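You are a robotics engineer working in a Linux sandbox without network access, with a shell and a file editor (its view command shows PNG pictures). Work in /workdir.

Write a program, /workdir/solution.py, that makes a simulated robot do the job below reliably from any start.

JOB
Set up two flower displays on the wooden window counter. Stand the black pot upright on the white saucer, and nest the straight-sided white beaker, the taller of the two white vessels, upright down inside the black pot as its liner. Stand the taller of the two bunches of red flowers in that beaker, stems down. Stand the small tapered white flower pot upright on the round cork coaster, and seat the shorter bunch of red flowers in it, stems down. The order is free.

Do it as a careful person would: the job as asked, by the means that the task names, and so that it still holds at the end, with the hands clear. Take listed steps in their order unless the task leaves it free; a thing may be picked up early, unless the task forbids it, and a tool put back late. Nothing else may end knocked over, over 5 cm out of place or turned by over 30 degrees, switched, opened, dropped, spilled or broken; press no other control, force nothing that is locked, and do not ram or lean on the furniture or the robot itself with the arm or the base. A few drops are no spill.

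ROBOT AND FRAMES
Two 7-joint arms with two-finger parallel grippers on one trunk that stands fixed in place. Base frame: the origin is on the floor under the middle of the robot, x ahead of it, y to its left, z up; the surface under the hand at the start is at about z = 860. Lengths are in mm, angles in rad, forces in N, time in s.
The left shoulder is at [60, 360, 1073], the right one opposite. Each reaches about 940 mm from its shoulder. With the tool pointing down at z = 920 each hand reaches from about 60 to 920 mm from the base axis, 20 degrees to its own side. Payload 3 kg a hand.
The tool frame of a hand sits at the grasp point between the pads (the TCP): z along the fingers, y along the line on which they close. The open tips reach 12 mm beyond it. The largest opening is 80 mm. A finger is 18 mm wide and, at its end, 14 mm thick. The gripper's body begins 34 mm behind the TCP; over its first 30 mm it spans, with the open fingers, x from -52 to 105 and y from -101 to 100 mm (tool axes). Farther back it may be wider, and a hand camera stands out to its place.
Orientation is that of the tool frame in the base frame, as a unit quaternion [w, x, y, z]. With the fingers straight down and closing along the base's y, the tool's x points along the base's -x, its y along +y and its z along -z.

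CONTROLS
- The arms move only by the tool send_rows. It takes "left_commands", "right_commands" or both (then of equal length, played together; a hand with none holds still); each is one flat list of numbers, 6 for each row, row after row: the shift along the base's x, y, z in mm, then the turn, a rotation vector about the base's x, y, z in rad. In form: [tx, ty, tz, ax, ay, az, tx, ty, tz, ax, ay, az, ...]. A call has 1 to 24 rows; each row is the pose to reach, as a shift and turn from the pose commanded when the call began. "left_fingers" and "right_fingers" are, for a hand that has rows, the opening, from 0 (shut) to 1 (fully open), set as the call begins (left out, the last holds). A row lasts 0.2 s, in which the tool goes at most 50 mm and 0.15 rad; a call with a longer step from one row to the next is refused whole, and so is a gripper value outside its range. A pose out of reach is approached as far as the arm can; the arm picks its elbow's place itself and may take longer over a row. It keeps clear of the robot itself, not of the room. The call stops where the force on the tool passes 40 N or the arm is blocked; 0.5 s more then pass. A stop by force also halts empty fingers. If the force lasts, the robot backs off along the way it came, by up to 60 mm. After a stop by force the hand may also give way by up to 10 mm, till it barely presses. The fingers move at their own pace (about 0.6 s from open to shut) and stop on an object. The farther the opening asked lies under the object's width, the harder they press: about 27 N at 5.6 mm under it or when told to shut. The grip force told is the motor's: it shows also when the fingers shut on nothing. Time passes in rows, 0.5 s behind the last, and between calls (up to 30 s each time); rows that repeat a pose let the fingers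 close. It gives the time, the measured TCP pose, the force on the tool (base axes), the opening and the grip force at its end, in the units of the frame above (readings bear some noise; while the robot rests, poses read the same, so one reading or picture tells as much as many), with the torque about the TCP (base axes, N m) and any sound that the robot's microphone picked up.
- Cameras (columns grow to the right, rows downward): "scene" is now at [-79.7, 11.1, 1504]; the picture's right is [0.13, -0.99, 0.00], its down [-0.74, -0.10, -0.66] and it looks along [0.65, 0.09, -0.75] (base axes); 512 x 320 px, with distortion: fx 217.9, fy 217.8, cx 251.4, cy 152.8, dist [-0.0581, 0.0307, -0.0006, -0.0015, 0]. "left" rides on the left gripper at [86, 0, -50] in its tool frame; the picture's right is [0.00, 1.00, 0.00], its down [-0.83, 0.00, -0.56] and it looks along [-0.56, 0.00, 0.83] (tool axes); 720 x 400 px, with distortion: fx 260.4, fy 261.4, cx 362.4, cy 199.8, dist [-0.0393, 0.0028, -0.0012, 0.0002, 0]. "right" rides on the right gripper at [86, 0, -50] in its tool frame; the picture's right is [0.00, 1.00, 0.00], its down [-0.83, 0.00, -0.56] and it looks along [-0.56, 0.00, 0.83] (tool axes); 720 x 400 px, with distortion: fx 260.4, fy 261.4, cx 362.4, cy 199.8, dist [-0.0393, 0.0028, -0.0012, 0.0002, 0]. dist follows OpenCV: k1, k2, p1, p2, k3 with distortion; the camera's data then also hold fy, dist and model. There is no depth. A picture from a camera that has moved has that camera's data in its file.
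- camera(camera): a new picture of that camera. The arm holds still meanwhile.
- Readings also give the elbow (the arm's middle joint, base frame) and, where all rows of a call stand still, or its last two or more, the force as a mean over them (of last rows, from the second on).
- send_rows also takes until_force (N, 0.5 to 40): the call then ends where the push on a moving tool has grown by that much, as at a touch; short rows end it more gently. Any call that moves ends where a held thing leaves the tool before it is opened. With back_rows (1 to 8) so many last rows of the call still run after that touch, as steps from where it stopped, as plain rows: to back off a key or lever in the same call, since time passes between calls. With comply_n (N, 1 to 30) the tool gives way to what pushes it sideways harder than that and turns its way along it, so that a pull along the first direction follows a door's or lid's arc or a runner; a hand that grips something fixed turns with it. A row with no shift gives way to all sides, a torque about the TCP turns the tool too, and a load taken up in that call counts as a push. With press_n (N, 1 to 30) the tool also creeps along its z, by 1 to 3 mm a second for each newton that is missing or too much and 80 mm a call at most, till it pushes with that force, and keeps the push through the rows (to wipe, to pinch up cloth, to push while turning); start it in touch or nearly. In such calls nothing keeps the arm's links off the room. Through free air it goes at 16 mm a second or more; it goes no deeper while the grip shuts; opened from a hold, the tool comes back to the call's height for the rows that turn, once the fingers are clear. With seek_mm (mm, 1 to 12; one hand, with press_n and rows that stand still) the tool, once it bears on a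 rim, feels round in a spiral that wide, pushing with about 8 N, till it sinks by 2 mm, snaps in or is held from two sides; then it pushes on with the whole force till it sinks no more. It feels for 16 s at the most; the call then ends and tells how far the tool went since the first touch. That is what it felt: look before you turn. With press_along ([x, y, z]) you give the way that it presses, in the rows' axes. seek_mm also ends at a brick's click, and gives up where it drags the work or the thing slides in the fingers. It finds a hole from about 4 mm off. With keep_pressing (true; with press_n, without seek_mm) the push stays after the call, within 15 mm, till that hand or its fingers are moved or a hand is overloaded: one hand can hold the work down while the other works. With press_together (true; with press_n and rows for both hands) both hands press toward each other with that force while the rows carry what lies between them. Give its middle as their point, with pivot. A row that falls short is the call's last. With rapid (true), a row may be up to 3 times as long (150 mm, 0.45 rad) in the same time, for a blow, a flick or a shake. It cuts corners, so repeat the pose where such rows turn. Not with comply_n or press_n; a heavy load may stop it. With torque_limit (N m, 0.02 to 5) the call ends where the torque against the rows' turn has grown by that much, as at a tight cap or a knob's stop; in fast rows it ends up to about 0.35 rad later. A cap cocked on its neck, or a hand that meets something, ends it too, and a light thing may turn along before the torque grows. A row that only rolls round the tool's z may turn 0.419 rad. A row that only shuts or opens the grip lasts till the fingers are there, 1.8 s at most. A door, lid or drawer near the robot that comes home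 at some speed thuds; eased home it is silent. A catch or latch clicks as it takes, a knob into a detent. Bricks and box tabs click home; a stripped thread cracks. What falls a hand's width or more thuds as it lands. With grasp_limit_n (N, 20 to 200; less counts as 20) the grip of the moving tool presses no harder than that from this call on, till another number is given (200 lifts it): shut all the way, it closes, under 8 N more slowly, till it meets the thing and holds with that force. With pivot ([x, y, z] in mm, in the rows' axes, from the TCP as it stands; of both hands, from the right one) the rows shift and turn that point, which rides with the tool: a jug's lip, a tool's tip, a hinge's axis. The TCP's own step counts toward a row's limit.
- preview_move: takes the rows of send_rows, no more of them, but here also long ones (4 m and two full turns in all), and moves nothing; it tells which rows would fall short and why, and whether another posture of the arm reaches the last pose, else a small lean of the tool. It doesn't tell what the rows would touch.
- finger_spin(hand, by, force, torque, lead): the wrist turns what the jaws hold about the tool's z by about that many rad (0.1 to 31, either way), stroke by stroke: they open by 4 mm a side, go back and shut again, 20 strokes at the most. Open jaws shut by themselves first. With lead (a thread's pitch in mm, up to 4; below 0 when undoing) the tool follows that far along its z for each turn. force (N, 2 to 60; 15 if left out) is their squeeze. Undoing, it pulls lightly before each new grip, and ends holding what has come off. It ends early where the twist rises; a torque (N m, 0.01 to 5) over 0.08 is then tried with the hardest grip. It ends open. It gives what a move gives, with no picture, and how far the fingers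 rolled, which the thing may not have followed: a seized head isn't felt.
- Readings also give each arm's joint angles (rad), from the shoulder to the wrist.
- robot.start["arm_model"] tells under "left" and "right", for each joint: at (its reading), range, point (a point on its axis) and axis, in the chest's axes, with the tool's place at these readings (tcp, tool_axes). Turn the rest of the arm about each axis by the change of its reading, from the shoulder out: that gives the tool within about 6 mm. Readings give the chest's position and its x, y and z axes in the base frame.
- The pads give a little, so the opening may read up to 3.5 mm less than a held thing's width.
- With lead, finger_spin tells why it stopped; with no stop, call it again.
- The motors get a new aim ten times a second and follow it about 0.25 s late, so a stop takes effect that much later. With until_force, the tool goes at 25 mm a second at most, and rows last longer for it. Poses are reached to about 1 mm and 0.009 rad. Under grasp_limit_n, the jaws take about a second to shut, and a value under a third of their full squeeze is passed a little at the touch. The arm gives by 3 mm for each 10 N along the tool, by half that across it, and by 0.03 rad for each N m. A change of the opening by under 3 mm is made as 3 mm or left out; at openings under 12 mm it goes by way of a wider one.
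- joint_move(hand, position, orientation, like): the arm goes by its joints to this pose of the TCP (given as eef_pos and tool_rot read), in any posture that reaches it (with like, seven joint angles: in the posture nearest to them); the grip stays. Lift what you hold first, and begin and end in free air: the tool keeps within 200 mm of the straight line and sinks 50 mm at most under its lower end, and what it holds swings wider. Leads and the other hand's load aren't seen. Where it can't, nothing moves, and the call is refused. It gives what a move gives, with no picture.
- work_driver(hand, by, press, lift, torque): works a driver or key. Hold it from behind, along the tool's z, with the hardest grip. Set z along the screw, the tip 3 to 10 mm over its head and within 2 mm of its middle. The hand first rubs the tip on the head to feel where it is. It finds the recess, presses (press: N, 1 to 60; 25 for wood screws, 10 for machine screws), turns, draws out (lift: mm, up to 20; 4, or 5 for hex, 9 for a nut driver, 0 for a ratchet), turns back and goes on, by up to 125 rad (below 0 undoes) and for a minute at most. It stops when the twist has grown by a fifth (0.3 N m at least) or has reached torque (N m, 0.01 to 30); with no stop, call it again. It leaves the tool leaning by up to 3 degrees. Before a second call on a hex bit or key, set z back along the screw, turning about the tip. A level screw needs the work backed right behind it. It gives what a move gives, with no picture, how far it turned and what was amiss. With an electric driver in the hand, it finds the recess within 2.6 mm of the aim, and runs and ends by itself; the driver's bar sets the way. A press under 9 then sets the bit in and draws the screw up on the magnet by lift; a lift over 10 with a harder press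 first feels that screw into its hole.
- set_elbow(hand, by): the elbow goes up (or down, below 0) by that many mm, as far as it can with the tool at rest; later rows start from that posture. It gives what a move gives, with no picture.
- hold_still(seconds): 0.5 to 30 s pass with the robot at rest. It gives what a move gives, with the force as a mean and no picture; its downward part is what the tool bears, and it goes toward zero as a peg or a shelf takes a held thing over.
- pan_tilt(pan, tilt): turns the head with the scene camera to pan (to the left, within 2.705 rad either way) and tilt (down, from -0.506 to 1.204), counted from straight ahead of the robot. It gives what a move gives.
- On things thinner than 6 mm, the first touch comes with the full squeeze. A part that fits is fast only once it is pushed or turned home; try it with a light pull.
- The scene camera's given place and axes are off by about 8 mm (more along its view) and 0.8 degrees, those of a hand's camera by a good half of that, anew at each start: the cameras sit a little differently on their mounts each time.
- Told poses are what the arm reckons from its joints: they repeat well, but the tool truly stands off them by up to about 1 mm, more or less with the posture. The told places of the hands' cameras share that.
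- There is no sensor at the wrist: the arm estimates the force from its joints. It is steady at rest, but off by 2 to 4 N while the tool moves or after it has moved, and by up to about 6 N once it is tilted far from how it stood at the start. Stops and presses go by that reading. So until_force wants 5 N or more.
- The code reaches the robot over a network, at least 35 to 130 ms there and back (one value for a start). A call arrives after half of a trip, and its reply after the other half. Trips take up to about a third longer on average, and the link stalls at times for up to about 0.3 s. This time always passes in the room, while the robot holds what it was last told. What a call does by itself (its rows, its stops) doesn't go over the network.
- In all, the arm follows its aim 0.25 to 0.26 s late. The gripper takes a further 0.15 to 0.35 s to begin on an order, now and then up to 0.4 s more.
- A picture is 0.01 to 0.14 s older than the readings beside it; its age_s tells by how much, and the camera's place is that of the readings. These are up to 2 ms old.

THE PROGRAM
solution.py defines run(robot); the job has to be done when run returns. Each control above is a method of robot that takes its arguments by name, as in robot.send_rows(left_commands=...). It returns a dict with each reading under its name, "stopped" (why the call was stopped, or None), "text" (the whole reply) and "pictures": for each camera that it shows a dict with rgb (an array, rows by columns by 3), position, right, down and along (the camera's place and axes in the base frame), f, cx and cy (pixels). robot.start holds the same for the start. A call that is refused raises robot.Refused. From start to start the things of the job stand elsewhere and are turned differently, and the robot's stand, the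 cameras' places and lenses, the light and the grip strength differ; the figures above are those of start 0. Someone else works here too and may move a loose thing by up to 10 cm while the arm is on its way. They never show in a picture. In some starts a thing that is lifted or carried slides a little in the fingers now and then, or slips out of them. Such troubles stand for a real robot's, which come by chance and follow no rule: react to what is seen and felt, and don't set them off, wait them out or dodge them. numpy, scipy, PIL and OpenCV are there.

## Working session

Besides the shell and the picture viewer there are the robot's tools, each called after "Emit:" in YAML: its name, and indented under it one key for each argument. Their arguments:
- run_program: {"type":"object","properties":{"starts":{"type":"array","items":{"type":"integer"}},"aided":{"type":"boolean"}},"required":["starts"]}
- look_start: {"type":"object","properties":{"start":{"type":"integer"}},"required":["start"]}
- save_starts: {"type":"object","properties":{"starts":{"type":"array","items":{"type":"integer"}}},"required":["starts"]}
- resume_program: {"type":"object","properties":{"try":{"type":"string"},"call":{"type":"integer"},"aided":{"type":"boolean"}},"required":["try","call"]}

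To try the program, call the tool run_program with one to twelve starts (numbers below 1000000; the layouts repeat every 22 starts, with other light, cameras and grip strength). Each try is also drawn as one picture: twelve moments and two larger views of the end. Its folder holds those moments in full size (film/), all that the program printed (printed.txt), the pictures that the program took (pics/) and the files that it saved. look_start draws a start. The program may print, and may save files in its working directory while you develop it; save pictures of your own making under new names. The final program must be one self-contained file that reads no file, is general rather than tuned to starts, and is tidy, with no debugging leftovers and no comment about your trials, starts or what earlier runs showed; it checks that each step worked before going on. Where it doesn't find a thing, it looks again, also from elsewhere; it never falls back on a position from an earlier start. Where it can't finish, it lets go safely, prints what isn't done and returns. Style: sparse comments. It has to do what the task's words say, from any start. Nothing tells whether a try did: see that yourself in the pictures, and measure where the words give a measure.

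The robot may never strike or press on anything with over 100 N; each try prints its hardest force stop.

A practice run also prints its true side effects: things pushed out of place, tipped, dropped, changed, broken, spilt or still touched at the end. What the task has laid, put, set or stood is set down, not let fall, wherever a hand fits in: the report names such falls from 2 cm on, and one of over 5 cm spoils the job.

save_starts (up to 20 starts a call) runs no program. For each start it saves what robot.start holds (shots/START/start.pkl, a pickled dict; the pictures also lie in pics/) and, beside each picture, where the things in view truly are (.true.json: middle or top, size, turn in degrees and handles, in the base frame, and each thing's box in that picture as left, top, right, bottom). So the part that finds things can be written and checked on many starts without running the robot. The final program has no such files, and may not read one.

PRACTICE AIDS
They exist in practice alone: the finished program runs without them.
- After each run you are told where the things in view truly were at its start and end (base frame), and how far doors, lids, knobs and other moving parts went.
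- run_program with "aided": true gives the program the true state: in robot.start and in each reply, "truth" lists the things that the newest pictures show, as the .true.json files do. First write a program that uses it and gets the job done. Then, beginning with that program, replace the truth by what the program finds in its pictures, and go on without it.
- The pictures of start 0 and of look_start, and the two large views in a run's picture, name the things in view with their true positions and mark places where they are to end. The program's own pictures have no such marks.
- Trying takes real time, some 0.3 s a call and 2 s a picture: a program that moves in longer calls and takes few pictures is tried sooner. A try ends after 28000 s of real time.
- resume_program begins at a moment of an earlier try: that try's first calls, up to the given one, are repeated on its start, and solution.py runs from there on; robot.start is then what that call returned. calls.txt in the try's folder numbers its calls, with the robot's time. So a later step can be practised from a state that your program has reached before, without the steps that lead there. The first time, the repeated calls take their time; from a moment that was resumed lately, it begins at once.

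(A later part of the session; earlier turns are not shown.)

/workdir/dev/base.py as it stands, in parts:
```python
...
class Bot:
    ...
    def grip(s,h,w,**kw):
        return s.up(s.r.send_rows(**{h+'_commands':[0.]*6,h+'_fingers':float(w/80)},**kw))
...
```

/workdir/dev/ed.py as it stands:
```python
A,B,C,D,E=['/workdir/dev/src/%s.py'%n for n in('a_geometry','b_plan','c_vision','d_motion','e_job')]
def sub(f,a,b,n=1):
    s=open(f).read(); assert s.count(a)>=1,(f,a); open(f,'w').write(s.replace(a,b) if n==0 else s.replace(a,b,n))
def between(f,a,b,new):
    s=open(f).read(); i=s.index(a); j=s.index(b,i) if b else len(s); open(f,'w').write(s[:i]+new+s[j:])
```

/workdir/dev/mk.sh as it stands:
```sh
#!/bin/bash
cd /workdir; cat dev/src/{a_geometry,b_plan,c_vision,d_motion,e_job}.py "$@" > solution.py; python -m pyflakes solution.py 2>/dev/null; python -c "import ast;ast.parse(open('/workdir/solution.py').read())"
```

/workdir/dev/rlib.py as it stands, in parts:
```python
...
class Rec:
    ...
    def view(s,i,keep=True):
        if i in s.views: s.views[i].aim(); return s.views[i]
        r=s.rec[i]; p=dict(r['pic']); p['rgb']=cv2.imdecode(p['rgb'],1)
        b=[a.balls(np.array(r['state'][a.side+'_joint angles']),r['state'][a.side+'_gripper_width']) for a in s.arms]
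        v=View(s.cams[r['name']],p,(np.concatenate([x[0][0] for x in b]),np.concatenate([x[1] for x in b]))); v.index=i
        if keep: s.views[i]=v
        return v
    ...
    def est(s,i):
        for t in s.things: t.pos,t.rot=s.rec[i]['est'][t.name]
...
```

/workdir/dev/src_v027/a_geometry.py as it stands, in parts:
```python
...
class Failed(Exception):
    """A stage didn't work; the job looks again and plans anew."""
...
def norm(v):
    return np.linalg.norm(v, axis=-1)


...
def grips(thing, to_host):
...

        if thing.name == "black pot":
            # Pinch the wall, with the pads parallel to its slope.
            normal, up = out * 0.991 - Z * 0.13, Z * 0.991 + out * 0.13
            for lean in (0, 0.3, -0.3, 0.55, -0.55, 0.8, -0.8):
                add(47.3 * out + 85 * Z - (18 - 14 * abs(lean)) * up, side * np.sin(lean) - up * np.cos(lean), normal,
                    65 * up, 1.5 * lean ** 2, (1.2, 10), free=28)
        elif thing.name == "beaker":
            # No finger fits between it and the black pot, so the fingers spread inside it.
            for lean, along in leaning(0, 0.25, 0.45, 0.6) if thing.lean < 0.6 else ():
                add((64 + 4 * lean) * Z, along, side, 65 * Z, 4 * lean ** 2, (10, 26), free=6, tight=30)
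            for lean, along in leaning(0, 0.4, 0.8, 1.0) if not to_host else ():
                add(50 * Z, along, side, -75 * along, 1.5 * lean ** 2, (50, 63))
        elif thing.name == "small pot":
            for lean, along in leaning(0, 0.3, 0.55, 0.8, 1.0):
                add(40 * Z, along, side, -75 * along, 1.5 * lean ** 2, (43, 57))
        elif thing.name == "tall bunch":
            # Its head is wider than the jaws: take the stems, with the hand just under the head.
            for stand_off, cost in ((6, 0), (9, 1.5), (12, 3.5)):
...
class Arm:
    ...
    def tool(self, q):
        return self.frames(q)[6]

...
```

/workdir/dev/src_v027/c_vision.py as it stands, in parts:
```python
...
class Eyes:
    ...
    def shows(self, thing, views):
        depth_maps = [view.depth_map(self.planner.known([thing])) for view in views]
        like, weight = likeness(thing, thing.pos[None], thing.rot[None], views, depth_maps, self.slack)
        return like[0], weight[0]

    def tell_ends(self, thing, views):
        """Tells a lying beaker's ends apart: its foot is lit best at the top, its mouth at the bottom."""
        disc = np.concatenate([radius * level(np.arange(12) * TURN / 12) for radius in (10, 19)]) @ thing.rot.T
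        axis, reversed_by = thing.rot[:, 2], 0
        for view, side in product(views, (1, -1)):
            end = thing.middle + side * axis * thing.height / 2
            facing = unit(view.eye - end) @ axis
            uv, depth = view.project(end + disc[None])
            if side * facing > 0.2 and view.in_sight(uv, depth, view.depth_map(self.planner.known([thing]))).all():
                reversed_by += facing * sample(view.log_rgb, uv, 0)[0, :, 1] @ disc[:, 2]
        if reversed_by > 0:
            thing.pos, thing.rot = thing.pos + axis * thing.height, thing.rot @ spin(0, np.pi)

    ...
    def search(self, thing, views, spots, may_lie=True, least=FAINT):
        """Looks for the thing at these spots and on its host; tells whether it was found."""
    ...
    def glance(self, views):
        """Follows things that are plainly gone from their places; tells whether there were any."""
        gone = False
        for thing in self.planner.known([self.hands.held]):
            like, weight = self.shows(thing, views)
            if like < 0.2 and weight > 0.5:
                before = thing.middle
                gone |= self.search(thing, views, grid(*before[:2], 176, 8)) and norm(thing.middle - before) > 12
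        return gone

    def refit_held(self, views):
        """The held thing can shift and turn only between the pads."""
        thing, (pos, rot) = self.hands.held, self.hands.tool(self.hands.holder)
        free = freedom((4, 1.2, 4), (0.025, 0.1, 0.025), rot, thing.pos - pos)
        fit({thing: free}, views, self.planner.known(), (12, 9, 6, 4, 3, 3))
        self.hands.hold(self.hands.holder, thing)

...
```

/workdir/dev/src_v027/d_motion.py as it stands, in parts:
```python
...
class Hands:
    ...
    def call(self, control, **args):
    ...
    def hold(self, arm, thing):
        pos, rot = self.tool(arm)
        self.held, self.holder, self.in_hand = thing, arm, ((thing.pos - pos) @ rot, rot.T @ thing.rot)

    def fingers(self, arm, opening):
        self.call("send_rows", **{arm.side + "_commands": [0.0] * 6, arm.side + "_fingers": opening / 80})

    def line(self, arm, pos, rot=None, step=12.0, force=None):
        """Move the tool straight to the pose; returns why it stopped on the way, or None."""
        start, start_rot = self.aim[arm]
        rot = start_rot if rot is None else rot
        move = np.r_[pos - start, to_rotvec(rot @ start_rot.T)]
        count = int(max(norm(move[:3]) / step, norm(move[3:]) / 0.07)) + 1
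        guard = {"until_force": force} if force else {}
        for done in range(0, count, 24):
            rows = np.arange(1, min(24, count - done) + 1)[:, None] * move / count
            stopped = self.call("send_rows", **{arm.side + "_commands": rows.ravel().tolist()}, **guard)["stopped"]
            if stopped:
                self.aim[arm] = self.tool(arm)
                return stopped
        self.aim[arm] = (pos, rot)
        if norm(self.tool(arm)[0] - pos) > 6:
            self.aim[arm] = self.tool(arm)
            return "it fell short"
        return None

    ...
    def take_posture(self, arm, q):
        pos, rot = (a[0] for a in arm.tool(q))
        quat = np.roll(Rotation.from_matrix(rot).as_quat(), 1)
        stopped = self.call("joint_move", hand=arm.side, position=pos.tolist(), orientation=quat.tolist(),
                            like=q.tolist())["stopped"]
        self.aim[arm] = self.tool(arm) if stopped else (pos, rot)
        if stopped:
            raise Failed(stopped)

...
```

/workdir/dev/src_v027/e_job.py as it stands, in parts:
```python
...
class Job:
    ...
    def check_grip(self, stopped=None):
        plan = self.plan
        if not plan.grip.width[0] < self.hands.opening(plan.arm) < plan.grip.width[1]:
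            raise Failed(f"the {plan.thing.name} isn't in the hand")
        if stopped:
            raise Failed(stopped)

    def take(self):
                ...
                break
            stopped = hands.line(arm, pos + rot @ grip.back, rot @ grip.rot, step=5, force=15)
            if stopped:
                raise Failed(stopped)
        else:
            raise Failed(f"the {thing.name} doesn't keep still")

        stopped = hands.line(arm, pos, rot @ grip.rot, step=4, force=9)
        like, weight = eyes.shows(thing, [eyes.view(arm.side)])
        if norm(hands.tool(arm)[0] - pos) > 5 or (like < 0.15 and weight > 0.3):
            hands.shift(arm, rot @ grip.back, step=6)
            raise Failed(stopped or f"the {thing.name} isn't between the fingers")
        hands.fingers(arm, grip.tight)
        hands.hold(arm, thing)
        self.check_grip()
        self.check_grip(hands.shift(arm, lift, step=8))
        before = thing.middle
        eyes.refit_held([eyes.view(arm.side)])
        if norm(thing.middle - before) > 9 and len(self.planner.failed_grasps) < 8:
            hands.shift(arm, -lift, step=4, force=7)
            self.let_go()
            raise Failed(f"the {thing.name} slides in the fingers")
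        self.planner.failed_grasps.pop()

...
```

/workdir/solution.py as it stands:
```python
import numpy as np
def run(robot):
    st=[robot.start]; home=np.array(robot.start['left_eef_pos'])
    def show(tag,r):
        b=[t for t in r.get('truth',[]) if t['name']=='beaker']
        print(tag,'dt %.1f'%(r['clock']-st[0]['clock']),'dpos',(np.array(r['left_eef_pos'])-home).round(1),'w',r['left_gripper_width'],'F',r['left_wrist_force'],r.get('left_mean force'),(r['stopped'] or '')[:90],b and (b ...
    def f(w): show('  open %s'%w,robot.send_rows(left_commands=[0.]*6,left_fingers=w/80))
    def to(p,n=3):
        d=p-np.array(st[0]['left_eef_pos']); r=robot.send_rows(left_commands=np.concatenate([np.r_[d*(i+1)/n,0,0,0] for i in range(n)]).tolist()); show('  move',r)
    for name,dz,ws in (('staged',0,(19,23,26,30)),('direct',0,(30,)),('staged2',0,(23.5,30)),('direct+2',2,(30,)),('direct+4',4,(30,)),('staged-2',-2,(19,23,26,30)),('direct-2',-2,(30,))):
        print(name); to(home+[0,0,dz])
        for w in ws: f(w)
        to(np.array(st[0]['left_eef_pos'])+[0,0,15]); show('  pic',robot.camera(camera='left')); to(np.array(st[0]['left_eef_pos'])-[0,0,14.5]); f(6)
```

Emit:
resume_program:
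  try: "027_start1004"
  call: 116
  aided: true

```text
start 1004: the program crashed; ended at 176 s after 7 calls; force stops 0; side effects: shelf cup is still touched; picture: runs/032_start1004/film.png
truly, at the start (base frame, mm): flower pot middle [410.0, 164.0, 903.0], turned 58.0 degrees; saucer middle [556.0, -72.0, 870.0], turned -167.0 degrees; beaker middle [718.0, 229.0, 895.0], turned 11.0 degrees; bunch of flowers middle [849.0, -92.0, 945.0], turned -12.0 degrees; shelf cup top [718.0, 229.0, 864.0], turned 11.0 degrees; flower pot middle [692.0, -111.0, 888.0], turned -88.0 degrees; coaster middle [401.0, -50.0, 863.0], turned -90.0 degrees; bunch of flowers middle [833.0, 33.0, 910.0], turned 78.0 degrees; flowers red pot top [692.0, -111.0, 865.0], turned -88.0 degrees
truly, at the end (base frame, mm): flower pot middle [559.0, -73.0, 909.0], turned 42.0 degrees; saucer middle [556.0, -72.0, 870.0], turned -167.0 degrees; beaker middle [718.0, 230.0, 908.0], turned 9.0 degrees; bunch of flowers middle [849.0, -92.0, 945.0], turned -12.0 degrees; shelf cup top [718.0, 230.0, 877.0], turned 9.0 degrees; flower pot middle [401.0, -50.0, 894.0], turned -87.0 degrees; coaster middle [401.0, -50.0, 863.0], turned -90.0 degrees; bunch of flowers middle [833.0, 33.0, 910.0], turned 78.0 degrees; flowers red pot top [401.0, -50.0, 871.0], turned -87.0 degrees
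staged
  move dt 1.2 dpos [0.  0.  0.4] w 5.5 F [1.6, 0.7, 1.5] [1.68, 0.89, 1.51]  ([718.0, 229.0, 895.0], 0)
  open 19 dt 1.1 dpos [0.  0.2 1.5] w 18.3 F [1.0, 0.0, 3.0] [1.27, 0.27, 2.15]  ([718.0, 230.0, 895.0], 0)
  open 23 dt 1.2 dpos [0.  0.1 1.6] w 19.7 F [1.1, -0.1, 3.0] [1.12, 0.03, 2.89]  ([718.0, 230.0, 895.0], 0)
  open 26 dt 5.6 dpos [0.  0.3 1.6] w 20.9 F [1.3, 0.3, 3.0] [1.26, 0.27, 2.92]  ([718.0, 230.0, 895.0], 0)
  open 30 dt 5.6 dpos [0.1 0.3 1.6] w 22.3 F [1.4, 0.0, 3.0] [1.21, 0.0, 2.91]  ([718.0, 230.0, 895.0], 0)
  move dt 1.2 dpos [-0.7  0.4 14.5] w 22.3 F [0.8, 0.0, -3.8] None  ([718.0, 230.0, 908.0], 0)
Traceback (most recent call last):
  File "solution.py", line 13, in run
    to(np.array(st[0]['left_eef_pos'])+[0,0,15]); show('  pic',robot.camera(camera='left')); to(np.array(st[0]['left_eef_pos'])-[0,0,14.5]); f(6)
                                                  ~~~~^^^^^^^^^^^^^^^^^^^^^^^^^^^^^^^^^^^^^
  File "solution.py", line 6, in show
    print(tag,'dt %.1f'%(r['clock']-st[0]['clock']),'dpos',(np.array(r['left_eef_pos'])-home).round(1),'w',r['left_gripper_width'],'F',r['left_wrist_force'],r.get('left_mean force'),(r['stopped'] or '')[:90],b and (b[0]['centre'],b[0]['tilt'])); st[0]=r
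                         ~^^^^^^^^^
KeyError: 'clock'
```

```bash
cd /workdir && sed -i "s/; show('  pic',robot.camera(camera='left'))//" solution.py
```

```text
(no output)
```

Emit:
resume_program:
  try: "027_start1004"
  call: 116
  aided: true

```text
start 1004: the program ran to its end; ended at 264 s after 42 calls; force stops 0; side effects: none; picture: runs/033_start1004/film.png
truly, at the start (base frame, mm): flower pot middle [410.0, 164.0, 903.0], turned 58.0 degrees; saucer middle [556.0, -72.0, 870.0], turned -167.0 degrees; beaker middle [718.0, 229.0, 895.0], turned 11.0 degrees; bunch of flowers middle [849.0, -92.0, 945.0], turned -12.0 degrees; shelf cup top [718.0, 229.0, 864.0], turned 11.0 degrees; flower pot middle [692.0, -111.0, 888.0], turned -88.0 degrees; coaster middle [401.0, -50.0, 863.0], turned -90.0 degrees; bunch of flowers middle [833.0, 33.0, 910.0], turned 78.0 degrees; flowers red pot top [692.0, -111.0, 865.0], turned -88.0 degrees
truly, at the end (base frame, mm): flower pot middle [559.0, -73.0, 909.0], turned 42.0 degrees; saucer middle [556.0, -72.0, 870.0], turned -167.0 degrees; beaker middle [720.0, 230.0, 895.0], turned 7.0 degrees; bunch of flowers middle [849.0, -92.0, 945.0], turned -12.0 degrees; shelf cup top [720.0, 230.0, 864.0], turned 7.0 degrees; flower pot middle [401.0, -50.0, 894.0], turned -87.0 degrees; coaster middle [401.0, -50.0, 863.0], turned -90.0 degrees; bunch of flowers middle [833.0, 33.0, 910.0], turned 78.0 degrees; flowers red pot top [401.0, -50.0, 871.0], turned -87.0 degrees
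.3] w 5.2 F [-1.3, -0.5, -0.5] [-1.5, -0.23, 0.27]  ([720.0, 229.0, 895.0], 0)
direct+2
  move dt 1.2 dpos [ 0.2 -0.1  2.7] w 5.2 F [-0.4, -0.5, -2.5] None  ([720.0, 229.0, 895.0], 0)
  open 30 dt 5.6 dpos [ 0.3 -0.1  2.6] w 22.3 F [-0.4, -0.5, -2.4] [-0.5, -0.59, -2.47]  ([720.0, 229.0, 895.0], 0)
  move dt 1.2 dpos [-0.1 -0.2 16.6] w 22.3 F [1.0, -0.3, -3.2] None  ([719.0, 229.0, 909.0], 0)
  move dt 1.1 dpos [0.1 0.  2.7] w 22.3 F [0.6, 0.1, -0.6] None  ([720.0, 229.0, 895.0], 0)
  open 6 dt 1.2 dpos [0.2 0.  2.8] w 7.0 F [0.3, 0.3, -0.1] [0.29, 0.33, -0.1]  ([720.0, 229.0, 895.0], 0)
direct+4
  move dt 1.2 dpos [ 0.2 -0.2  3.9] w 7.0 F [-0.1, 0.3, -1.5] None  ([720.0, 229.0, 895.0], 0)
  open 30 dt 5.6 dpos [ 0.2 -0.2  3.9] w 22.3 F [-0.2, 0.6, -1.8] [-0.15, 0.47, -1.76]  ([720.0, 229.0, 895.0], 0)
  move dt 1.3 dpos [-0.3  0.  18.8] w 22.3 F [-0.9, 0.4, -3.5] None  ([719.0, 229.0, 910.0], 0)
  move dt 1.2 dpos [0.1 0.1 3.9] w 22.3 F [-1.5, -0.3, -0.8] None  ([720.0, 229.0, 895.0], 0)
  open 6 dt 1.2 dpos [ 0.2 -0.1  4.4] w 6.1 F [-1.1, -0.9, -0.6] [-1.38, -0.71, -0.42]  ([720.0, 229.0, 895.0], 0)
staged-2
  move dt 1.2 dpos [-0.1  1.  -2.3] w 6.1 F [-0.8, -1.1, -0.6] None  ([720.0, 229.0, 895.0], 0)
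  open 19 dt 5.5 dpos [ 0.  -0.1 -2.1] w 13.6 F [-1.4, -1.2, 0.2] [-1.42, -1.15, 0.1]  ([719.0, 229.0, 895.0], 0)
  open 23 dt 5.6 dpos [-0.1 -0.1 -2. ] w 13.9 F [-1.7, -1.0, -0.2] [-1.46, -1.02, -0.26]  ([719.0, 229.0, 895.0], 0)
  open 26 dt 5.6 dpos [-0.1 -0.1 -1.8] w 13.9 F [-1.5, -0.8, 0.0] [-1.49, -0.98, -0.22]  ([719.0, 229.0, 895.0], 0)
  open 30 dt 5.6 dpos [-0.1 -0.2 -1.6] w 14.2 F [-1.4, -1.1, 0.1] [-1.48, -1.03, -0.15]  ([719.0, 229.0, 895.0], 0)
  move dt 1.3 dpos [-0.6  0.4 12.8] w 22.3 F [0.6, 0.5, -3.8] None  ([719.0, 230.0, 906.0], 0)
  move dt 1.2 dpos [0.1 0.3 2. ] w 22.3 F [-1.4, 1.7, 4.6] None  ([720.0, 230.0, 895.0], 0)
  open 6 dt 1.6 dpos [-0.5  0.2 -1.7] w 6.1 F [0.5, 1.7, -0.5] [0.21, 1.56, 1.89]  ([720.0, 230.0, 895.0], 0)
direct-2
  move dt 1.2 dpos [ 0.4  0.3 -1.5] w 6.1 F [-0.4, 0.8, 0.0] None  ([720.0, 230.0, 895.0], 0)
  open 30 dt 5.5 dpos [ 0.4  0.2 -1.3] w 14.5 F [-0.5, 0.5, 0.9] [-0.48, 0.51, 0.73]  ([720.0, 230.0, 895.0], 0)
  move dt 1.2 dpos [ 0.   0.5 12.5] w 22.3 F [0.5, -0.4, -3.1] None  ([720.0, 230.0, 906.0], 0)
  move dt 1.2 dpos [0.6 0.4 1.9] w 22.3 F [-1.5, 0.5, 5.4] None  ([720.0, 230.0, 895.0], 0)
  open 6 dt 1.6 dpos [-0.4  0.4 -1. ] w 5.5 F [1.0, -0.9, -0.3] [0.12, -0.51, 1.74]  ([720.0, 230.0, 895.0], 0)
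```

```bash
cd /workdir && python - <<'E'
import glob,re,numpy as np
rows=[]
for f in sorted(glob.glob('runs/0[12]*/log.txt')):
    if int(f[5:8])<17: continue
    plan=None
    for l in open(f):
        if l.startswith('PLAN'): plan=l
        elif 'taken w' in l and plan and plan.startswith('PLAN beaker'):
            w=float(l.split()[2]); m=re.search(r'inhand \[(.*?)\]',l)
            if w<30 and m:
                v=np.array(m[1].split(),float); lean=int(re.search(r'lean (\d+)',plan)[1])
                rows.append((lean,w,round(35+np.hypot(v[0],v[2]),1),re.search(r'lean (\d+/\d+)',l)[1]))
for lean in sorted({r[0] for r in rows}):
    r=[x for x in rows if x[0]==lean]; print(lean,len(r),'tcp height',sorted(float(x[2]) for x in r),'w',sorted({x[1] for x in r}),sorted({x[3] for x in r}))
E
```

```text
0 45 tcp height [63.7, 63.8, 63.9, 64.0, 64.2, 64.2, 64.2, 64.3, 64.3, 64.4, 64.5, 64.5, 64.5, 64.7, 64.7, 64.7, 64.7, 64.7, 64.7, 64.7, 64.8, 64.8, 64.8, 64.8, 64.9, 64.9, 64.9, 64.9, 65.0, 65.0, 65.0, 65.1, 65.1, 65.2, 65.2, 65.4, 65.5, 65.6, 65.6, 65.7, 65.7, 65.7, 65.8, 65.8, 67.0] w [18.1, 18.2, 18.6, 18.7, 19.5, 19.6, 19.7, 19.8, 20.0, 20.2, 20.5, 20.7, 20.8, 20.9, 21.0, 21.1, 21.2, 21.3, 21.4, 21.6, 21.8, 22.2, 22.4, 22.6] ['0/0', '1/0', '2/0', '4/2']
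14 7 tcp height [65.6, 66.1, 66.1, 66.9, 67.0, 67.4, 70.4] w [19.0, 19.9, 21.1, 21.3, 22.1, 22.5] ['0/1', '0/3', '1/1', '2/2', '3/4', '4/4']
26 13 tcp height [67.4, 67.5, 67.6, 67.7, 67.8, 67.8, 68.0, 68.0, 68.1, 68.2, 68.2, 68.4, 68.6] w [19.0, 19.4, 19.7, 20.1, 20.4, 20.7, 21.4] ['0/4', '0/5', '0/6', '0/7', '3/3', '4/5']
34 2 tcp height [69.1, 69.4] w [19.6] ['0/9', '8/9']
```

```bash
cd /workdir && python - <<'E'
import glob,re,collections
rows=collections.defaultdict(list)
for f in sorted(glob.glob('runs/0[12]*/log.txt')):
    if int(f[5:8])<19: continue
    prev=''
    for l in open(f):
        if 'taken w' in l and prev.strip().startswith('held'):
            m=re.search(r'held (.*?) \[.*?(\d\.\d\d)\((\d\.\d)\)',prev); rows[m[1]].append((float(m[2]),float(m[3]),f[5:-8]))
        prev=l
for k,v in rows.items(): print(k,len(v),sorted(v)[:6],'least weight',sorted(x[1] for x in v)[:5])
E
```

```text
small pot 71 [(0.53, 0.8, '022_start8'), (0.54, 0.6, '022_start5'), (0.55, 0.8, '021_start8'), (0.57, 0.7, '021_start9'), (0.58, 0.8, '028_start1009'), (0.67, 0.7, '021_start0')] least weight [0.6, 0.7, 0.7, 0.7, 0.7]
black pot 43 [(0.56, 0.6, '021_start0'), (0.57, 0.6, '022_start0'), (0.59, 0.6, '022_start14'), (0.61, 0.6, '020_start14'), (0.64, 0.6, '022_start9'), (0.66, 0.7, '021_start12')] least weight [0.6, 0.6, 0.6, 0.6, 0.6]
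beaker 47 [(0.67, 0.8, '022_start10'), (0.76, 0.7, '022_start10'), (0.79, 0.8, '022_start9'), (0.8, 0.8, '020_start41'), (0.84, 0.8, '021_start10'), (0.85, 0.8, '021_start7')] least weight [0.5, 0.5, 0.6, 0.7, 0.7]
short bunch 42 [(0.64, 0.7, '021_start10'), (0.66, 0.7, '022_start10'), (0.72, 0.7, '025_start131'), (0.76, 0.8, '028_start1011'), (0.79, 0.8, '020_start25'), (0.8, 0.9, '028_start1009')] least weight [0.3, 0.4, 0.4, 0.4, 0.4]
tall bunch 47 [(0.75, 0.4, '022_start12'), (0.8, 0.2, '021_start9'), (0.8, 0.4, '021_start17'), (0.81, 0.4, '021_start7'), (0.82, 0.3, '021_start1'), (0.82, 0.4, '021_start12')] least weight [0.0, 0.0, 0.1, 0.1, 0.1]
```

```bash
cd /workdir && cat dev/rlib.py; ls runs/027_start1011/pics | grep -v json | tr '\n' ' '; echo; awk '$2>45{printf "%s:%s:%s ", $1,$2,$4}' runs/027_start1011/calls.txt | sed 's/joint_move/J/g;s/send_rows/R/g;s/camera/C/g' | fold -w 220
```

```text
import sys,pickle,time,json,glob; sys.path.insert(0,'/workdir/dev')
import base
for f in('a_geometry','b_plan','c_vision','d_motion'): exec(open(f'/workdir/dev/src/{f}.py').read())
np.set_printoptions(precision=2,suppress=True,linewidth=190)
NM={'pot':'black pot','small':'small pot','tall':'tall bunch','short':'short bunch'}
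def draw(view,things,scale=2,W=None,r=1):
    im=cv2.resize(view.picture['rgb'][:,:,::-1],None,fx=scale,fy=scale,interpolation=cv2.INTER_CUBIC)
    W=[t for t in (W or things) if t.pos is not None]
    for t in things:
        if t.pos is None: continue
        dm=view.depth_map([o for o in W if o is not t])
        for part,P,uv,n,sc,seen in view.outlines(t,t.pos[None],t.rot[None],dm,60):
            for p,s in zip(uv[0],seen[0]):
                if np.abs(p).max()<2000: cv2.circle(im,tuple(int(round(a)) for a in (p+.5)*scale-.5),r,(0,255,0) if s else (255,0,255),-1)
    return im
def crop(view,t,W,size=240,pad=1.35,dots=True):
    uv,_=view.project(t.pos+t.points(12)@t.rot.T); c=(uv.min(0)+uv.max(0))/2; h=np.ptp(uv,axis=0).max()*pad/2+3
    s=size/(2*h); M=np.array([[s,0,-(c[0]-h)*s],[0,s,-(c[1]-h)*s]])
    im=cv2.warpAffine(view.picture['rgb'][:,:,::-1].copy(),M,(size,size),flags=cv2.INTER_CUBIC)
    if dots:
        dm=view.depth_map([o for o in W if o is not t and o.pos is not None])
        for part,P,uv,n,sc,seen in view.outlines(t,t.pos[None],t.rot[None],dm,60):
            for p,se in zip(uv[0],seen[0]):
                q=M@np.r_[p,1]; cv2.circle(im,(int(round(q[0])),int(round(q[1]))),1,(0,255,0) if se else (255,0,255),-1)
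    return im
def sheet(ims,cols,out):
    ims=list(ims)
    while len(ims)%cols: ims.append(np.zeros_like(ims[0]))
    cv2.imwrite(out,np.vstack([np.hstack(ims[i:i+cols]) for i in range(0,len(ims),cols)]))
def label(im,s,y=12): cv2.putText(im,s,(2,y),0,.42,(0,0,0),3); cv2.putText(im,s,(2,y),0,.42,(0,255,255),1); return im
class Rec:
    def __init__(s,d):
        s.dir=sorted(glob.glob(f'/workdir/runs/{d}*'))[0]; s.rec=pickle.load(open(s.dir+'/rec.pkl','rb'))
        st=dict(s.rec[0]['state']); st['pictures']={r['name']:r['pic'] for r in s.rec[:3]}
        s.arms=[Arm(st,h) for h in('left','right')]; s.things=make_things(); s.T={t.name:t for t in s.things}
        s.cams={'scene':Camera(6,.01),'left':Camera(3,.006),'right':Camera(3,.006)}; s.views={}
        s.planner=Planner(s.arms,s.things); s.eyes=Eyes.__new__(Eyes); Eyes.__init__(s.eyes,None,s.planner); s.eyes.cameras=s.cams
    def __len__(s): return len(s.rec)
    def view(s,i,keep=True):
        if i in s.views: s.views[i].aim(); return s.views[i]
        r=s.rec[i]; p=dict(r['pic']); p['rgb']=cv2.imdecode(p['rgb'],1)
        b=[a.balls(np.array(r['state'][a.side+'_joint angles']),r['state'][a.side+'_gripper_width']) for a in s.arms]
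        v=View(s.cams[r['name']],p,(np.concatenate([x[0][0] for x in b]),np.concatenate([x[1] for x in b]))); v.index=i
        if keep: s.views[i]=v
        return v
    def truth(s,i):
        r=s.rec[i]
        for t in s.things:
            T=r['truth'].get(t.name)
            if T is None: t.pos=None; continue
            t.rot=spin(2,np.radians(T['yaw'])); t.tilt=T['tilt']
            if T['tilt']>2 and r['est'][t.name][0] is not None:
                e=r['est'][t.name][1][:,2]; t.rot=swing(Z,unit(unit(e*[1,1,0])*np.sin(np.radians(T['tilt']))+Z*np.cos(np.radians(T['tilt']))))@t.rot
            t.pos=np.array(T['centre'])-t.rot[:,2]*t.height/2
            if abs(t.pos[2]-TABLE)<1.1: t.pos[2]=TABLE
    def est(s,i):
        for t in s.things: t.pos,t.rot=s.rec[i]['est'][t.name]
    def calibrate(s,idx,reaches=(14,9,6,4,3,3)):
        s.truth(idx[-1]); V=[s.view(i) for i in idx]; K=[t for t in s.things if t.pos is not None]
        fit({t:freedom((.3,.3,.05),(1e-3,1e-3,1e-3)) for t in K},V,K,reaches,list(s.cams.values()))
    def survey_len(s):
        return next((i for i,r in enumerate(s.rec) if i>6 and np.any(r['cams']['left']!=s.rec[i-1]['cams']['left']) and i>=11),len(s.rec))
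    def err(s,t,i):
        if t.pos is None: return 'none'
        T=s.rec[i]['truth'][t.name]; x='%s lean %.0f/%.0f'%(t.middle-T['centre'],np.degrees(t.lean),T['tilt'])
        if not t.round and t.lean<.5: x+=' yaw %.0f'%((np.degrees(np.arctan2(t.rot[1,0],t.rot[0,0]))-T['yaw']+90)%180-90)
        return x
000_left.png 000_right.png 000_scene.png 001_scene.png 002_left.png 003_right.png 006_scene.png 010_left.png 013_left.png 021_left.png 024_left.png 031_right.png 033_right.png 037_right.png 043_right.png 051_right.png 053_right.png 056_right.png 059_right.png 065_right.png 066_left.png 069_right.png 070_left.png 077_right.png 078_left.png 086_right.png 088_right.png 091_right.png 094_right.png 100_right.png 101_left.png 103_right.png 104_left.png 112_right.png 113_left.png 119_right.png 121_right.png 123_right.png 131_left.png 135_left.png 136_scene.png 145_right.png 147_right.png 150_right.png 153_right.png 159_right.png 160_left.png 162_right.png 163_left.png 171_right.png 173_left.png 178_left.png 180_left.png 183_left.png 186_left.png 195_left.png 196_right.png 198_left.png 199_right.png 206_left.png 207_right.png 218_right.png 220_right.png 222_right.png 225_right.png 240_right.png 241_left.png 243_right.png 244_left.png 253_right.png 254_left.png 258_right.png 261_right.png 262_scene.png 
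35:46.6:J 36:46.6:C 37:58.0:R 38:59.6:J 39:61.2:J 40:62.8:J 41:64.4:J 42:64.4:C 43:65.2:R 44:65.3:C 45:69.7:R 46:69.7:C 47:71.4:R 48:73.1:R 49:73.2:C 50:74.9:J 51:76.7:J 52:78.3:J 53:79.8:J 54:79.9:C 55:79.9:C 56:80.8:R 
57:80.8:C 58:80.9:C 59:81.7:R 60:84.1:R 61:86.8:R 62:88.0:R 63:91.5:R 64:91.5:C 65:91.6:C 66:94.8:J 67:96.3:J 68:97.9:J 69:99.4:R 70:101.8:J 71:101.8:C 72:103.4:R 73:103.5:C 74:107.5:R 75:107.5:C 76:108.7:R 77:110.4:R 78
:110.4:C 79:112.5:J 80:114.1:J 81:116.8:J 82:119.0:J 83:119.0:C 84:119.1:C 85:119.9:R 86:120.0:C 87:120.0:C 88:120.9:R 89:123.2:R 90:125.8:R 91:126.7:R 92:129.8:R 93:129.9:C 94:129.9:C 95:132.7:J 96:135.4:J 97:136.5:R 98
:138.0:J 99:138.1:C 100:139.1:R 101:139.1:C 102:142.9:R 103:142.9:C 104:145.7:R 105:148.1:J 106:149.7:J 107:151.3:J 108:153.4:J 109:153.4:C 110:155.1:J 111:156.8:J 112:158.2:J 113:158.3:C 114:158.3:C 115:161.8:J 116:163.
4:J 117:164.9:J 118:166.4:R 119:168.8:J 120:170.6:J 121:173.0:J 122:173.0:C 123:174.6:R 124:174.6:C 125:178.6:R 126:178.6:C 127:184.2:R 128:185.9:R 129:186.0:C 130:187.7:J 131:188.5:J 132:191.2:J 133:193.8:J 134:193.9:C 
135:193.9:C 136:194.8:R 137:194.8:C 138:194.9:C 139:195.8:R 140:201.1:R 141:203.4:R 142:206.2:R 143:208.3:R 144:211.7:R 145:211.7:C 146:211.7:C 147:214.4:J 148:216.2:J 149:217.7:R 150:219.1:J 151:219.2:C 152:220.0:R 153:
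220.0:C 154:224.2:R 155:224.3:C 156:225.9:R 157:227.8:R 158:227.8:C 159:229.0:J 160:230.5:J 161:231.7:J 162:234.7:J 163:235.9:J 164:237.7:J 165:239.6:R 166:239.7:C 167:239.7:C 168:240.6:R 169:240.6:C 170:240.7:C 171:241.
5:R 172:246.1:R 173:248.9:R 174:250.0:R 175:253.4:R 176:253.4:C 177:253.5:C 178:256.4:J 179:258.4:J 180:259.1:R 181:261.2:J 182:263.0:J 183:264.8:J 184:267.3:J 185:269.2:J 186:270.4:J 187:270.4:C 188:271.4:R 189:271.5:C 
190:275.2:R 191:275.3:C 192:277.0:R 193:278.8:R 194:278.8:C 195:280.0:J 196:283.0:J 197:284.1:J 198:285.3:J 199:287.0:J 200:288.0:J 201:290.5:J 202:292.3:J 203:293.4:J 204:296.2:J 205:298.2:J 206:298.2:C 207:298.2:C 208:
299.1:R 209:299.1:C 210:299.2:C 211:300.0:R 212:305.4:R 213:306.1:R 214:309.0:R 215:309.8:R 216:311.3:R 217:314.5:R 218:314.5:C 219:314.6:C 220:316.6:J 221:319.3:J 222:321.1:J 223:321.1:C 224:322.7:J 225:324.3:J 226:324.
3:C 227:324.4:C 228:326.1:J 229:327.7:J 
```

```bash
cd /workdir && python - <<'E'
from PIL import Image,ImageDraw
n='119_right 121_right 123_right 131_left 135_left 145_right'.split()
im=Image.new('RGB',(3*540,2*300))
for i,f in enumerate(n):
    p=Image.open(f'runs/027_start1011/pics/{f}.png').resize((540,300)); ImageDraw.Draw(p).text((4,4),f,fill='yellow'); im.paste(p,((i%3)*540,(i//3)*300))
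im.save('dev/m.png')
E
cat > dev/t17.py <<'E'
from rlib import *
import re,collections
out=collections.defaultdict(list)
for d in sorted(glob.glob('/workdir/runs/02[02]_*/rec.pkl')):
    name=d.split('/')[-2]; R=Rec(name); R.eyes.slack=1.5
    for i in range(1,len(R)):
        h=R.rec[i]['held']
        if h and not R.rec[i-1]['held']:
            j=i-1; R.est(j)
            for n,c in R.cams.items(): c.error=R.rec[j]['cams'][n]
            out[h].append((*np.round(R.eyes.shows(R.T[h],[R.view(j,False)]),2).tolist(),name,j))
for k,v in out.items(): print(k,len(v),sorted(v)[:5])
E
cd dev; OMP_NUM_THREADS=1 python t17.py
```

```text
small pot 25 [(0.51, 1.0, '022_start8', 14), (0.58, 0.83, '022_start5', 18), (0.76, 0.71, '020_start41', 23), (0.78, 0.71, '020_start22', 14), (0.78, 0.71, '020_start25', 14)]
black pot 28 [(0.33, 0.58, '022_start9', 81), (0.33, 0.69, '022_start14', 35), (0.55, 0.62, '020_start14', 24), (0.55, 0.62, '022_start14', 24), (0.62, 0.69, '022_start16', 61)]
beaker 31 [(0.0, 0.0, '022_start9', 71), (0.75, 0.75, '020_start41', 43), (0.75, 0.75, '022_start10', 38), (0.78, 0.75, '022_start10', 65), (0.82, 0.75, '022_start9', 91)]
short bunch 24 [(0.72, 0.73, '022_start10', 45), (0.79, 0.75, '020_start25', 44), (0.82, 0.56, '020_start22', 48), (0.84, 0.62, '022_start5', 48), (0.85, 0.62, '020_start11', 48)]
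tall bunch 26 [(0.64, 0.21, '022_start11', 51), (0.67, 0.46, '022_start16', 89), (0.75, 0.33, '022_start14', 65), (0.77, 0.4, '020_start22', 58), (0.78, 0.25, '020_start11', 58)]
```

View /workdir/dev/m.png

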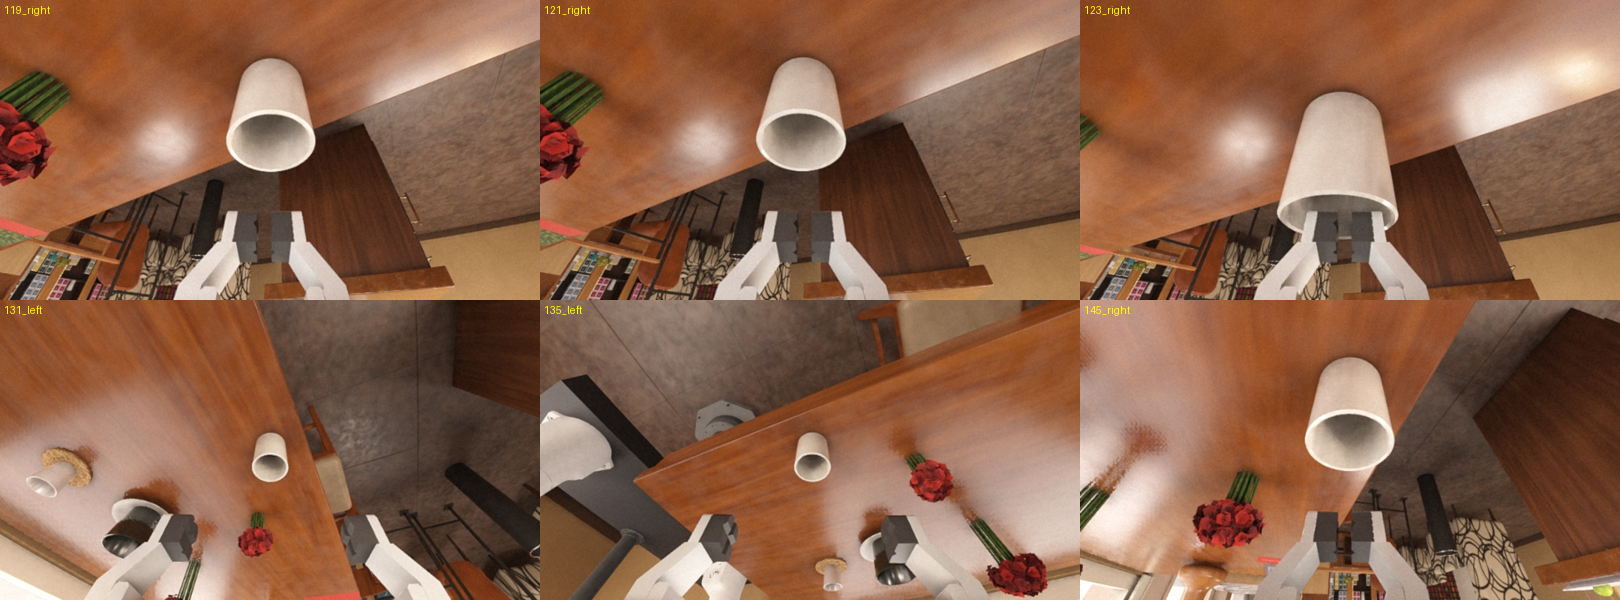

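```bash
cd /workdir/dev && python - <<'E'
from ed import *
sub(A,'add((64 + 4 * lean) * Z,','add((66 + 5 * lean) * Z,')
sub(A,'so the fingers spread inside it.','so the fingers spread inside it, by their straight tips.')
between(D,'    def fingers(self','    def line(','''    def fingers(self, arm, opening):
        """A stop by force halts the fingers; they are told again once the hand has given way."""
        order = {arm.side + "_commands": [0.0] * 6, arm.side + "_fingers": opening / 80}
        for _ in range(3):
            if not self.call("send_rows", **order)["stopped"]:
                return
            self.aim[arm] = self.tool(arm)
        raise Failed("the fingers are blocked")

''')
sub(C,'''    def tell_ends(self''','''    def lacks(self, thing, views, least_weight=0.3):
        """Whether the thing is plainly not where it is thought to be."""
        like, weight = self.shows(thing, views)
        return like < 0.2 and weight > least_weight

    def tell_ends(self''')
sub(C,'''            like, weight = self.shows(thing, views)
            if like < 0.2 and weight > 0.5:
''','''            if self.lacks(thing, views, 0.5):
''')
sub(E,'''        like, weight = eyes.shows(thing, [eyes.view(arm.side)])
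        if norm(hands.tool(arm)[0] - pos) > 5 or (like < 0.15 and weight > 0.3):
''','''        if norm(hands.tool(arm)[0] - pos) > 5 or eyes.lacks(thing, [eyes.view(arm.side)]):
''')
sub(E,'''        hands.fingers(arm, grip.tight)
        hands.hold(arm, thing)
        self.check_grip()
''','''        hands.hold(arm, thing)
        hands.fingers(arm, grip.tight)
        hands.hold(arm, thing)
        self.check_grip()
''') if False else None
sub(E,'''        before = thing.middle
        eyes.refit_held([eyes.view(arm.side)])
        if norm(thing.middle - before) > 9 and len(self.planner.failed_grasps) < 8:
''','''        before, views = thing.middle, [eyes.view(arm.side)]
        eyes.refit_held(views)
        loose = norm(thing.middle - before) > 9 or eyes.lacks(thing, views)
        if loose and len(self.planner.failed_grasps) < 8:
''')
sub(E,'slides in the fingers','isn\'t held firmly')
E
cd /workdir; dev/mk.sh; awk 'length>120{print FILENAME": "FNR": "length}' solution.py; grep -n -A48 '    def take(self' solution.py
```

```text
1317:    def take(self):
1318-        plan, hands, eyes = self.plan, self.hands, self.eyes
1319-        arm, grip, thing = plan.arm, plan.grip, plan.thing
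1320-        planned_pos, planned_rot = thing.pos + thing.rot @ grip.pos, thing.rot
1321-        lift = np.diff(arm.tool(plan.lift[[0, -1]])[0], axis=0)[0]
1322-        self.planner.failed_grasps.append((arm, planned_pos, planned_rot @ grip.rot))
1323-        self.park(self.planner.other[arm])
1324-        hands.fingers(arm, grip.free)
1325-        hands.go(arm, plan.approach[0])
1326-        for look in range(5):
1327-            before = thing.middle
1328-            views = [eyes.view(arm.side)]
1329-            if not eyes.locate(thing, views):
1330-                views.append(eyes.view("scene"))
1331-                if not eyes.locate(thing, views):
1332-                    raise Failed(f"the {thing.name} isn't seen at its place")
1333-            rot = grip.frame(thing.rot, planned_rot)
1334-            pos = thing.pos + rot @ grip.pos
1335-            if eyes.glance(views) or norm(pos - planned_pos) > 12 or norm(to_rotvec(rot @ planned_rot.T)) > 0.3:
1336-                raise Failed("things have moved")
1337-            if not hands.reaches(arm, rot @ grip.rot, pos, pos + 0.9 * lift):
1338-                raise Failed(f"the {thing.name} needs another grasp")
1339-            if look > 0 and norm(thing.middle - before) < 2:
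1340-                break
1341-            stopped = hands.line(arm, pos + rot @ grip.back, rot @ grip.rot, step=5, force=15)
1342-            if stopped:
1343-                raise Failed(stopped)
1344-        else:
1345-            raise Failed(f"the {thing.name} doesn't keep still")
1346-
1347-        stopped = hands.line(arm, pos, rot @ grip.rot, step=4, force=9)
1348-        if norm(hands.tool(arm)[0] - pos) > 5 or eyes.lacks(thing, [eyes.view(arm.side)]):
1349-            hands.shift(arm, rot @ grip.back, step=6)
1350-            raise Failed(stopped or f"the {thing.name} isn't between the fingers")
1351-        hands.fingers(arm, grip.tight)
1352-        hands.hold(arm, thing)
1353-        self.check_grip()
1354-        self.check_grip(hands.shift(arm, lift, step=8))
1355-        before, views = thing.middle, [eyes.view(arm.side)]
1356-        eyes.refit_held(views)
1357-        loose = norm(thing.middle - before) > 9 or eyes.lacks(thing, views)
1358-        if loose and len(self.planner.failed_grasps) < 8:
1359-            hands.shift(arm, -lift, step=4, force=7)
1360-            self.let_go()
1361-            raise Failed(f"the {thing.name} isn't held firmly")
1362-        self.planner.failed_grasps.pop()
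1363-
1364-    def post_watcher(self):
1365-        """Sets the free hand's camera to watch the set-down along the line on which the fingers close."""
```

```bash
cd /workdir && ls && dev/mk.sh && wc -l solution.py && python -m pyflakes solution.py; diff dev/solution_027.py solution.py
```

```text
dev
pics
runs
shots
solution.py
start0
1552 solution.py
232c232
<             # No finger fits between it and the black pot, so the fingers spread inside it.
---
>             # No finger fits between it and the black pot, so the fingers spread inside it, by their straight tips.
234c234
<                 add((64 + 4 * lean) * Z, along, side, 65 * Z, 4 * lean ** 2, (10, 26), free=6, tight=30)
---
>                 add((66 + 5 * lean) * Z, along, side, 65 * Z, 4 * lean ** 2, (10, 26), free=6, tight=30)
976a977,981
>     def lacks(self, thing, views, least_weight=0.3):
>         """Whether the thing is plainly not where it is thought to be."""
>         like, weight = self.shows(thing, views)
>         return like < 0.2 and weight > least_weight
> 
1066,1067c1071
<             like, weight = self.shows(thing, views)
<             if like < 0.2 and weight > 0.5:
---
>             if self.lacks(thing, views, 0.5):
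1145c1149,1155
<         self.call("send_rows", **{arm.side + "_commands": [0.0] * 6, arm.side + "_fingers": opening / 80})
---
>         """A stop by force halts the fingers; they are told again once the hand has given way."""
>         order = {arm.side + "_commands": [0.0] * 6, arm.side + "_fingers": opening / 80}
>         for _ in range(3):
>             if not self.call("send_rows", **order)["stopped"]:
>                 return
>             self.aim[arm] = self.tool(arm)
>         raise Failed("the fingers are blocked")
1338,1339c1348
<         like, weight = eyes.shows(thing, [eyes.view(arm.side)])
<         if norm(hands.tool(arm)[0] - pos) > 5 or (like < 0.15 and weight > 0.3):
---
>         if norm(hands.tool(arm)[0] - pos) > 5 or eyes.lacks(thing, [eyes.view(arm.side)]):
1346,1348c1355,1358
<         before = thing.middle
<         eyes.refit_held([eyes.view(arm.side)])
<         if norm(thing.middle - before) > 9 and len(self.planner.failed_grasps) < 8:
---
>         before, views = thing.middle, [eyes.view(arm.side)]
>         eyes.refit_held(views)
>         loose = norm(thing.middle - before) > 9 or eyes.lacks(thing, views)
>         if loose and len(self.planner.failed_grasps) < 8:
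1351c1361
<             raise Failed(f"the {thing.name} slides in the fingers")
---
>             raise Failed(f"the {thing.name} isn't held firmly")
python3.13: No module named pyflakes
```

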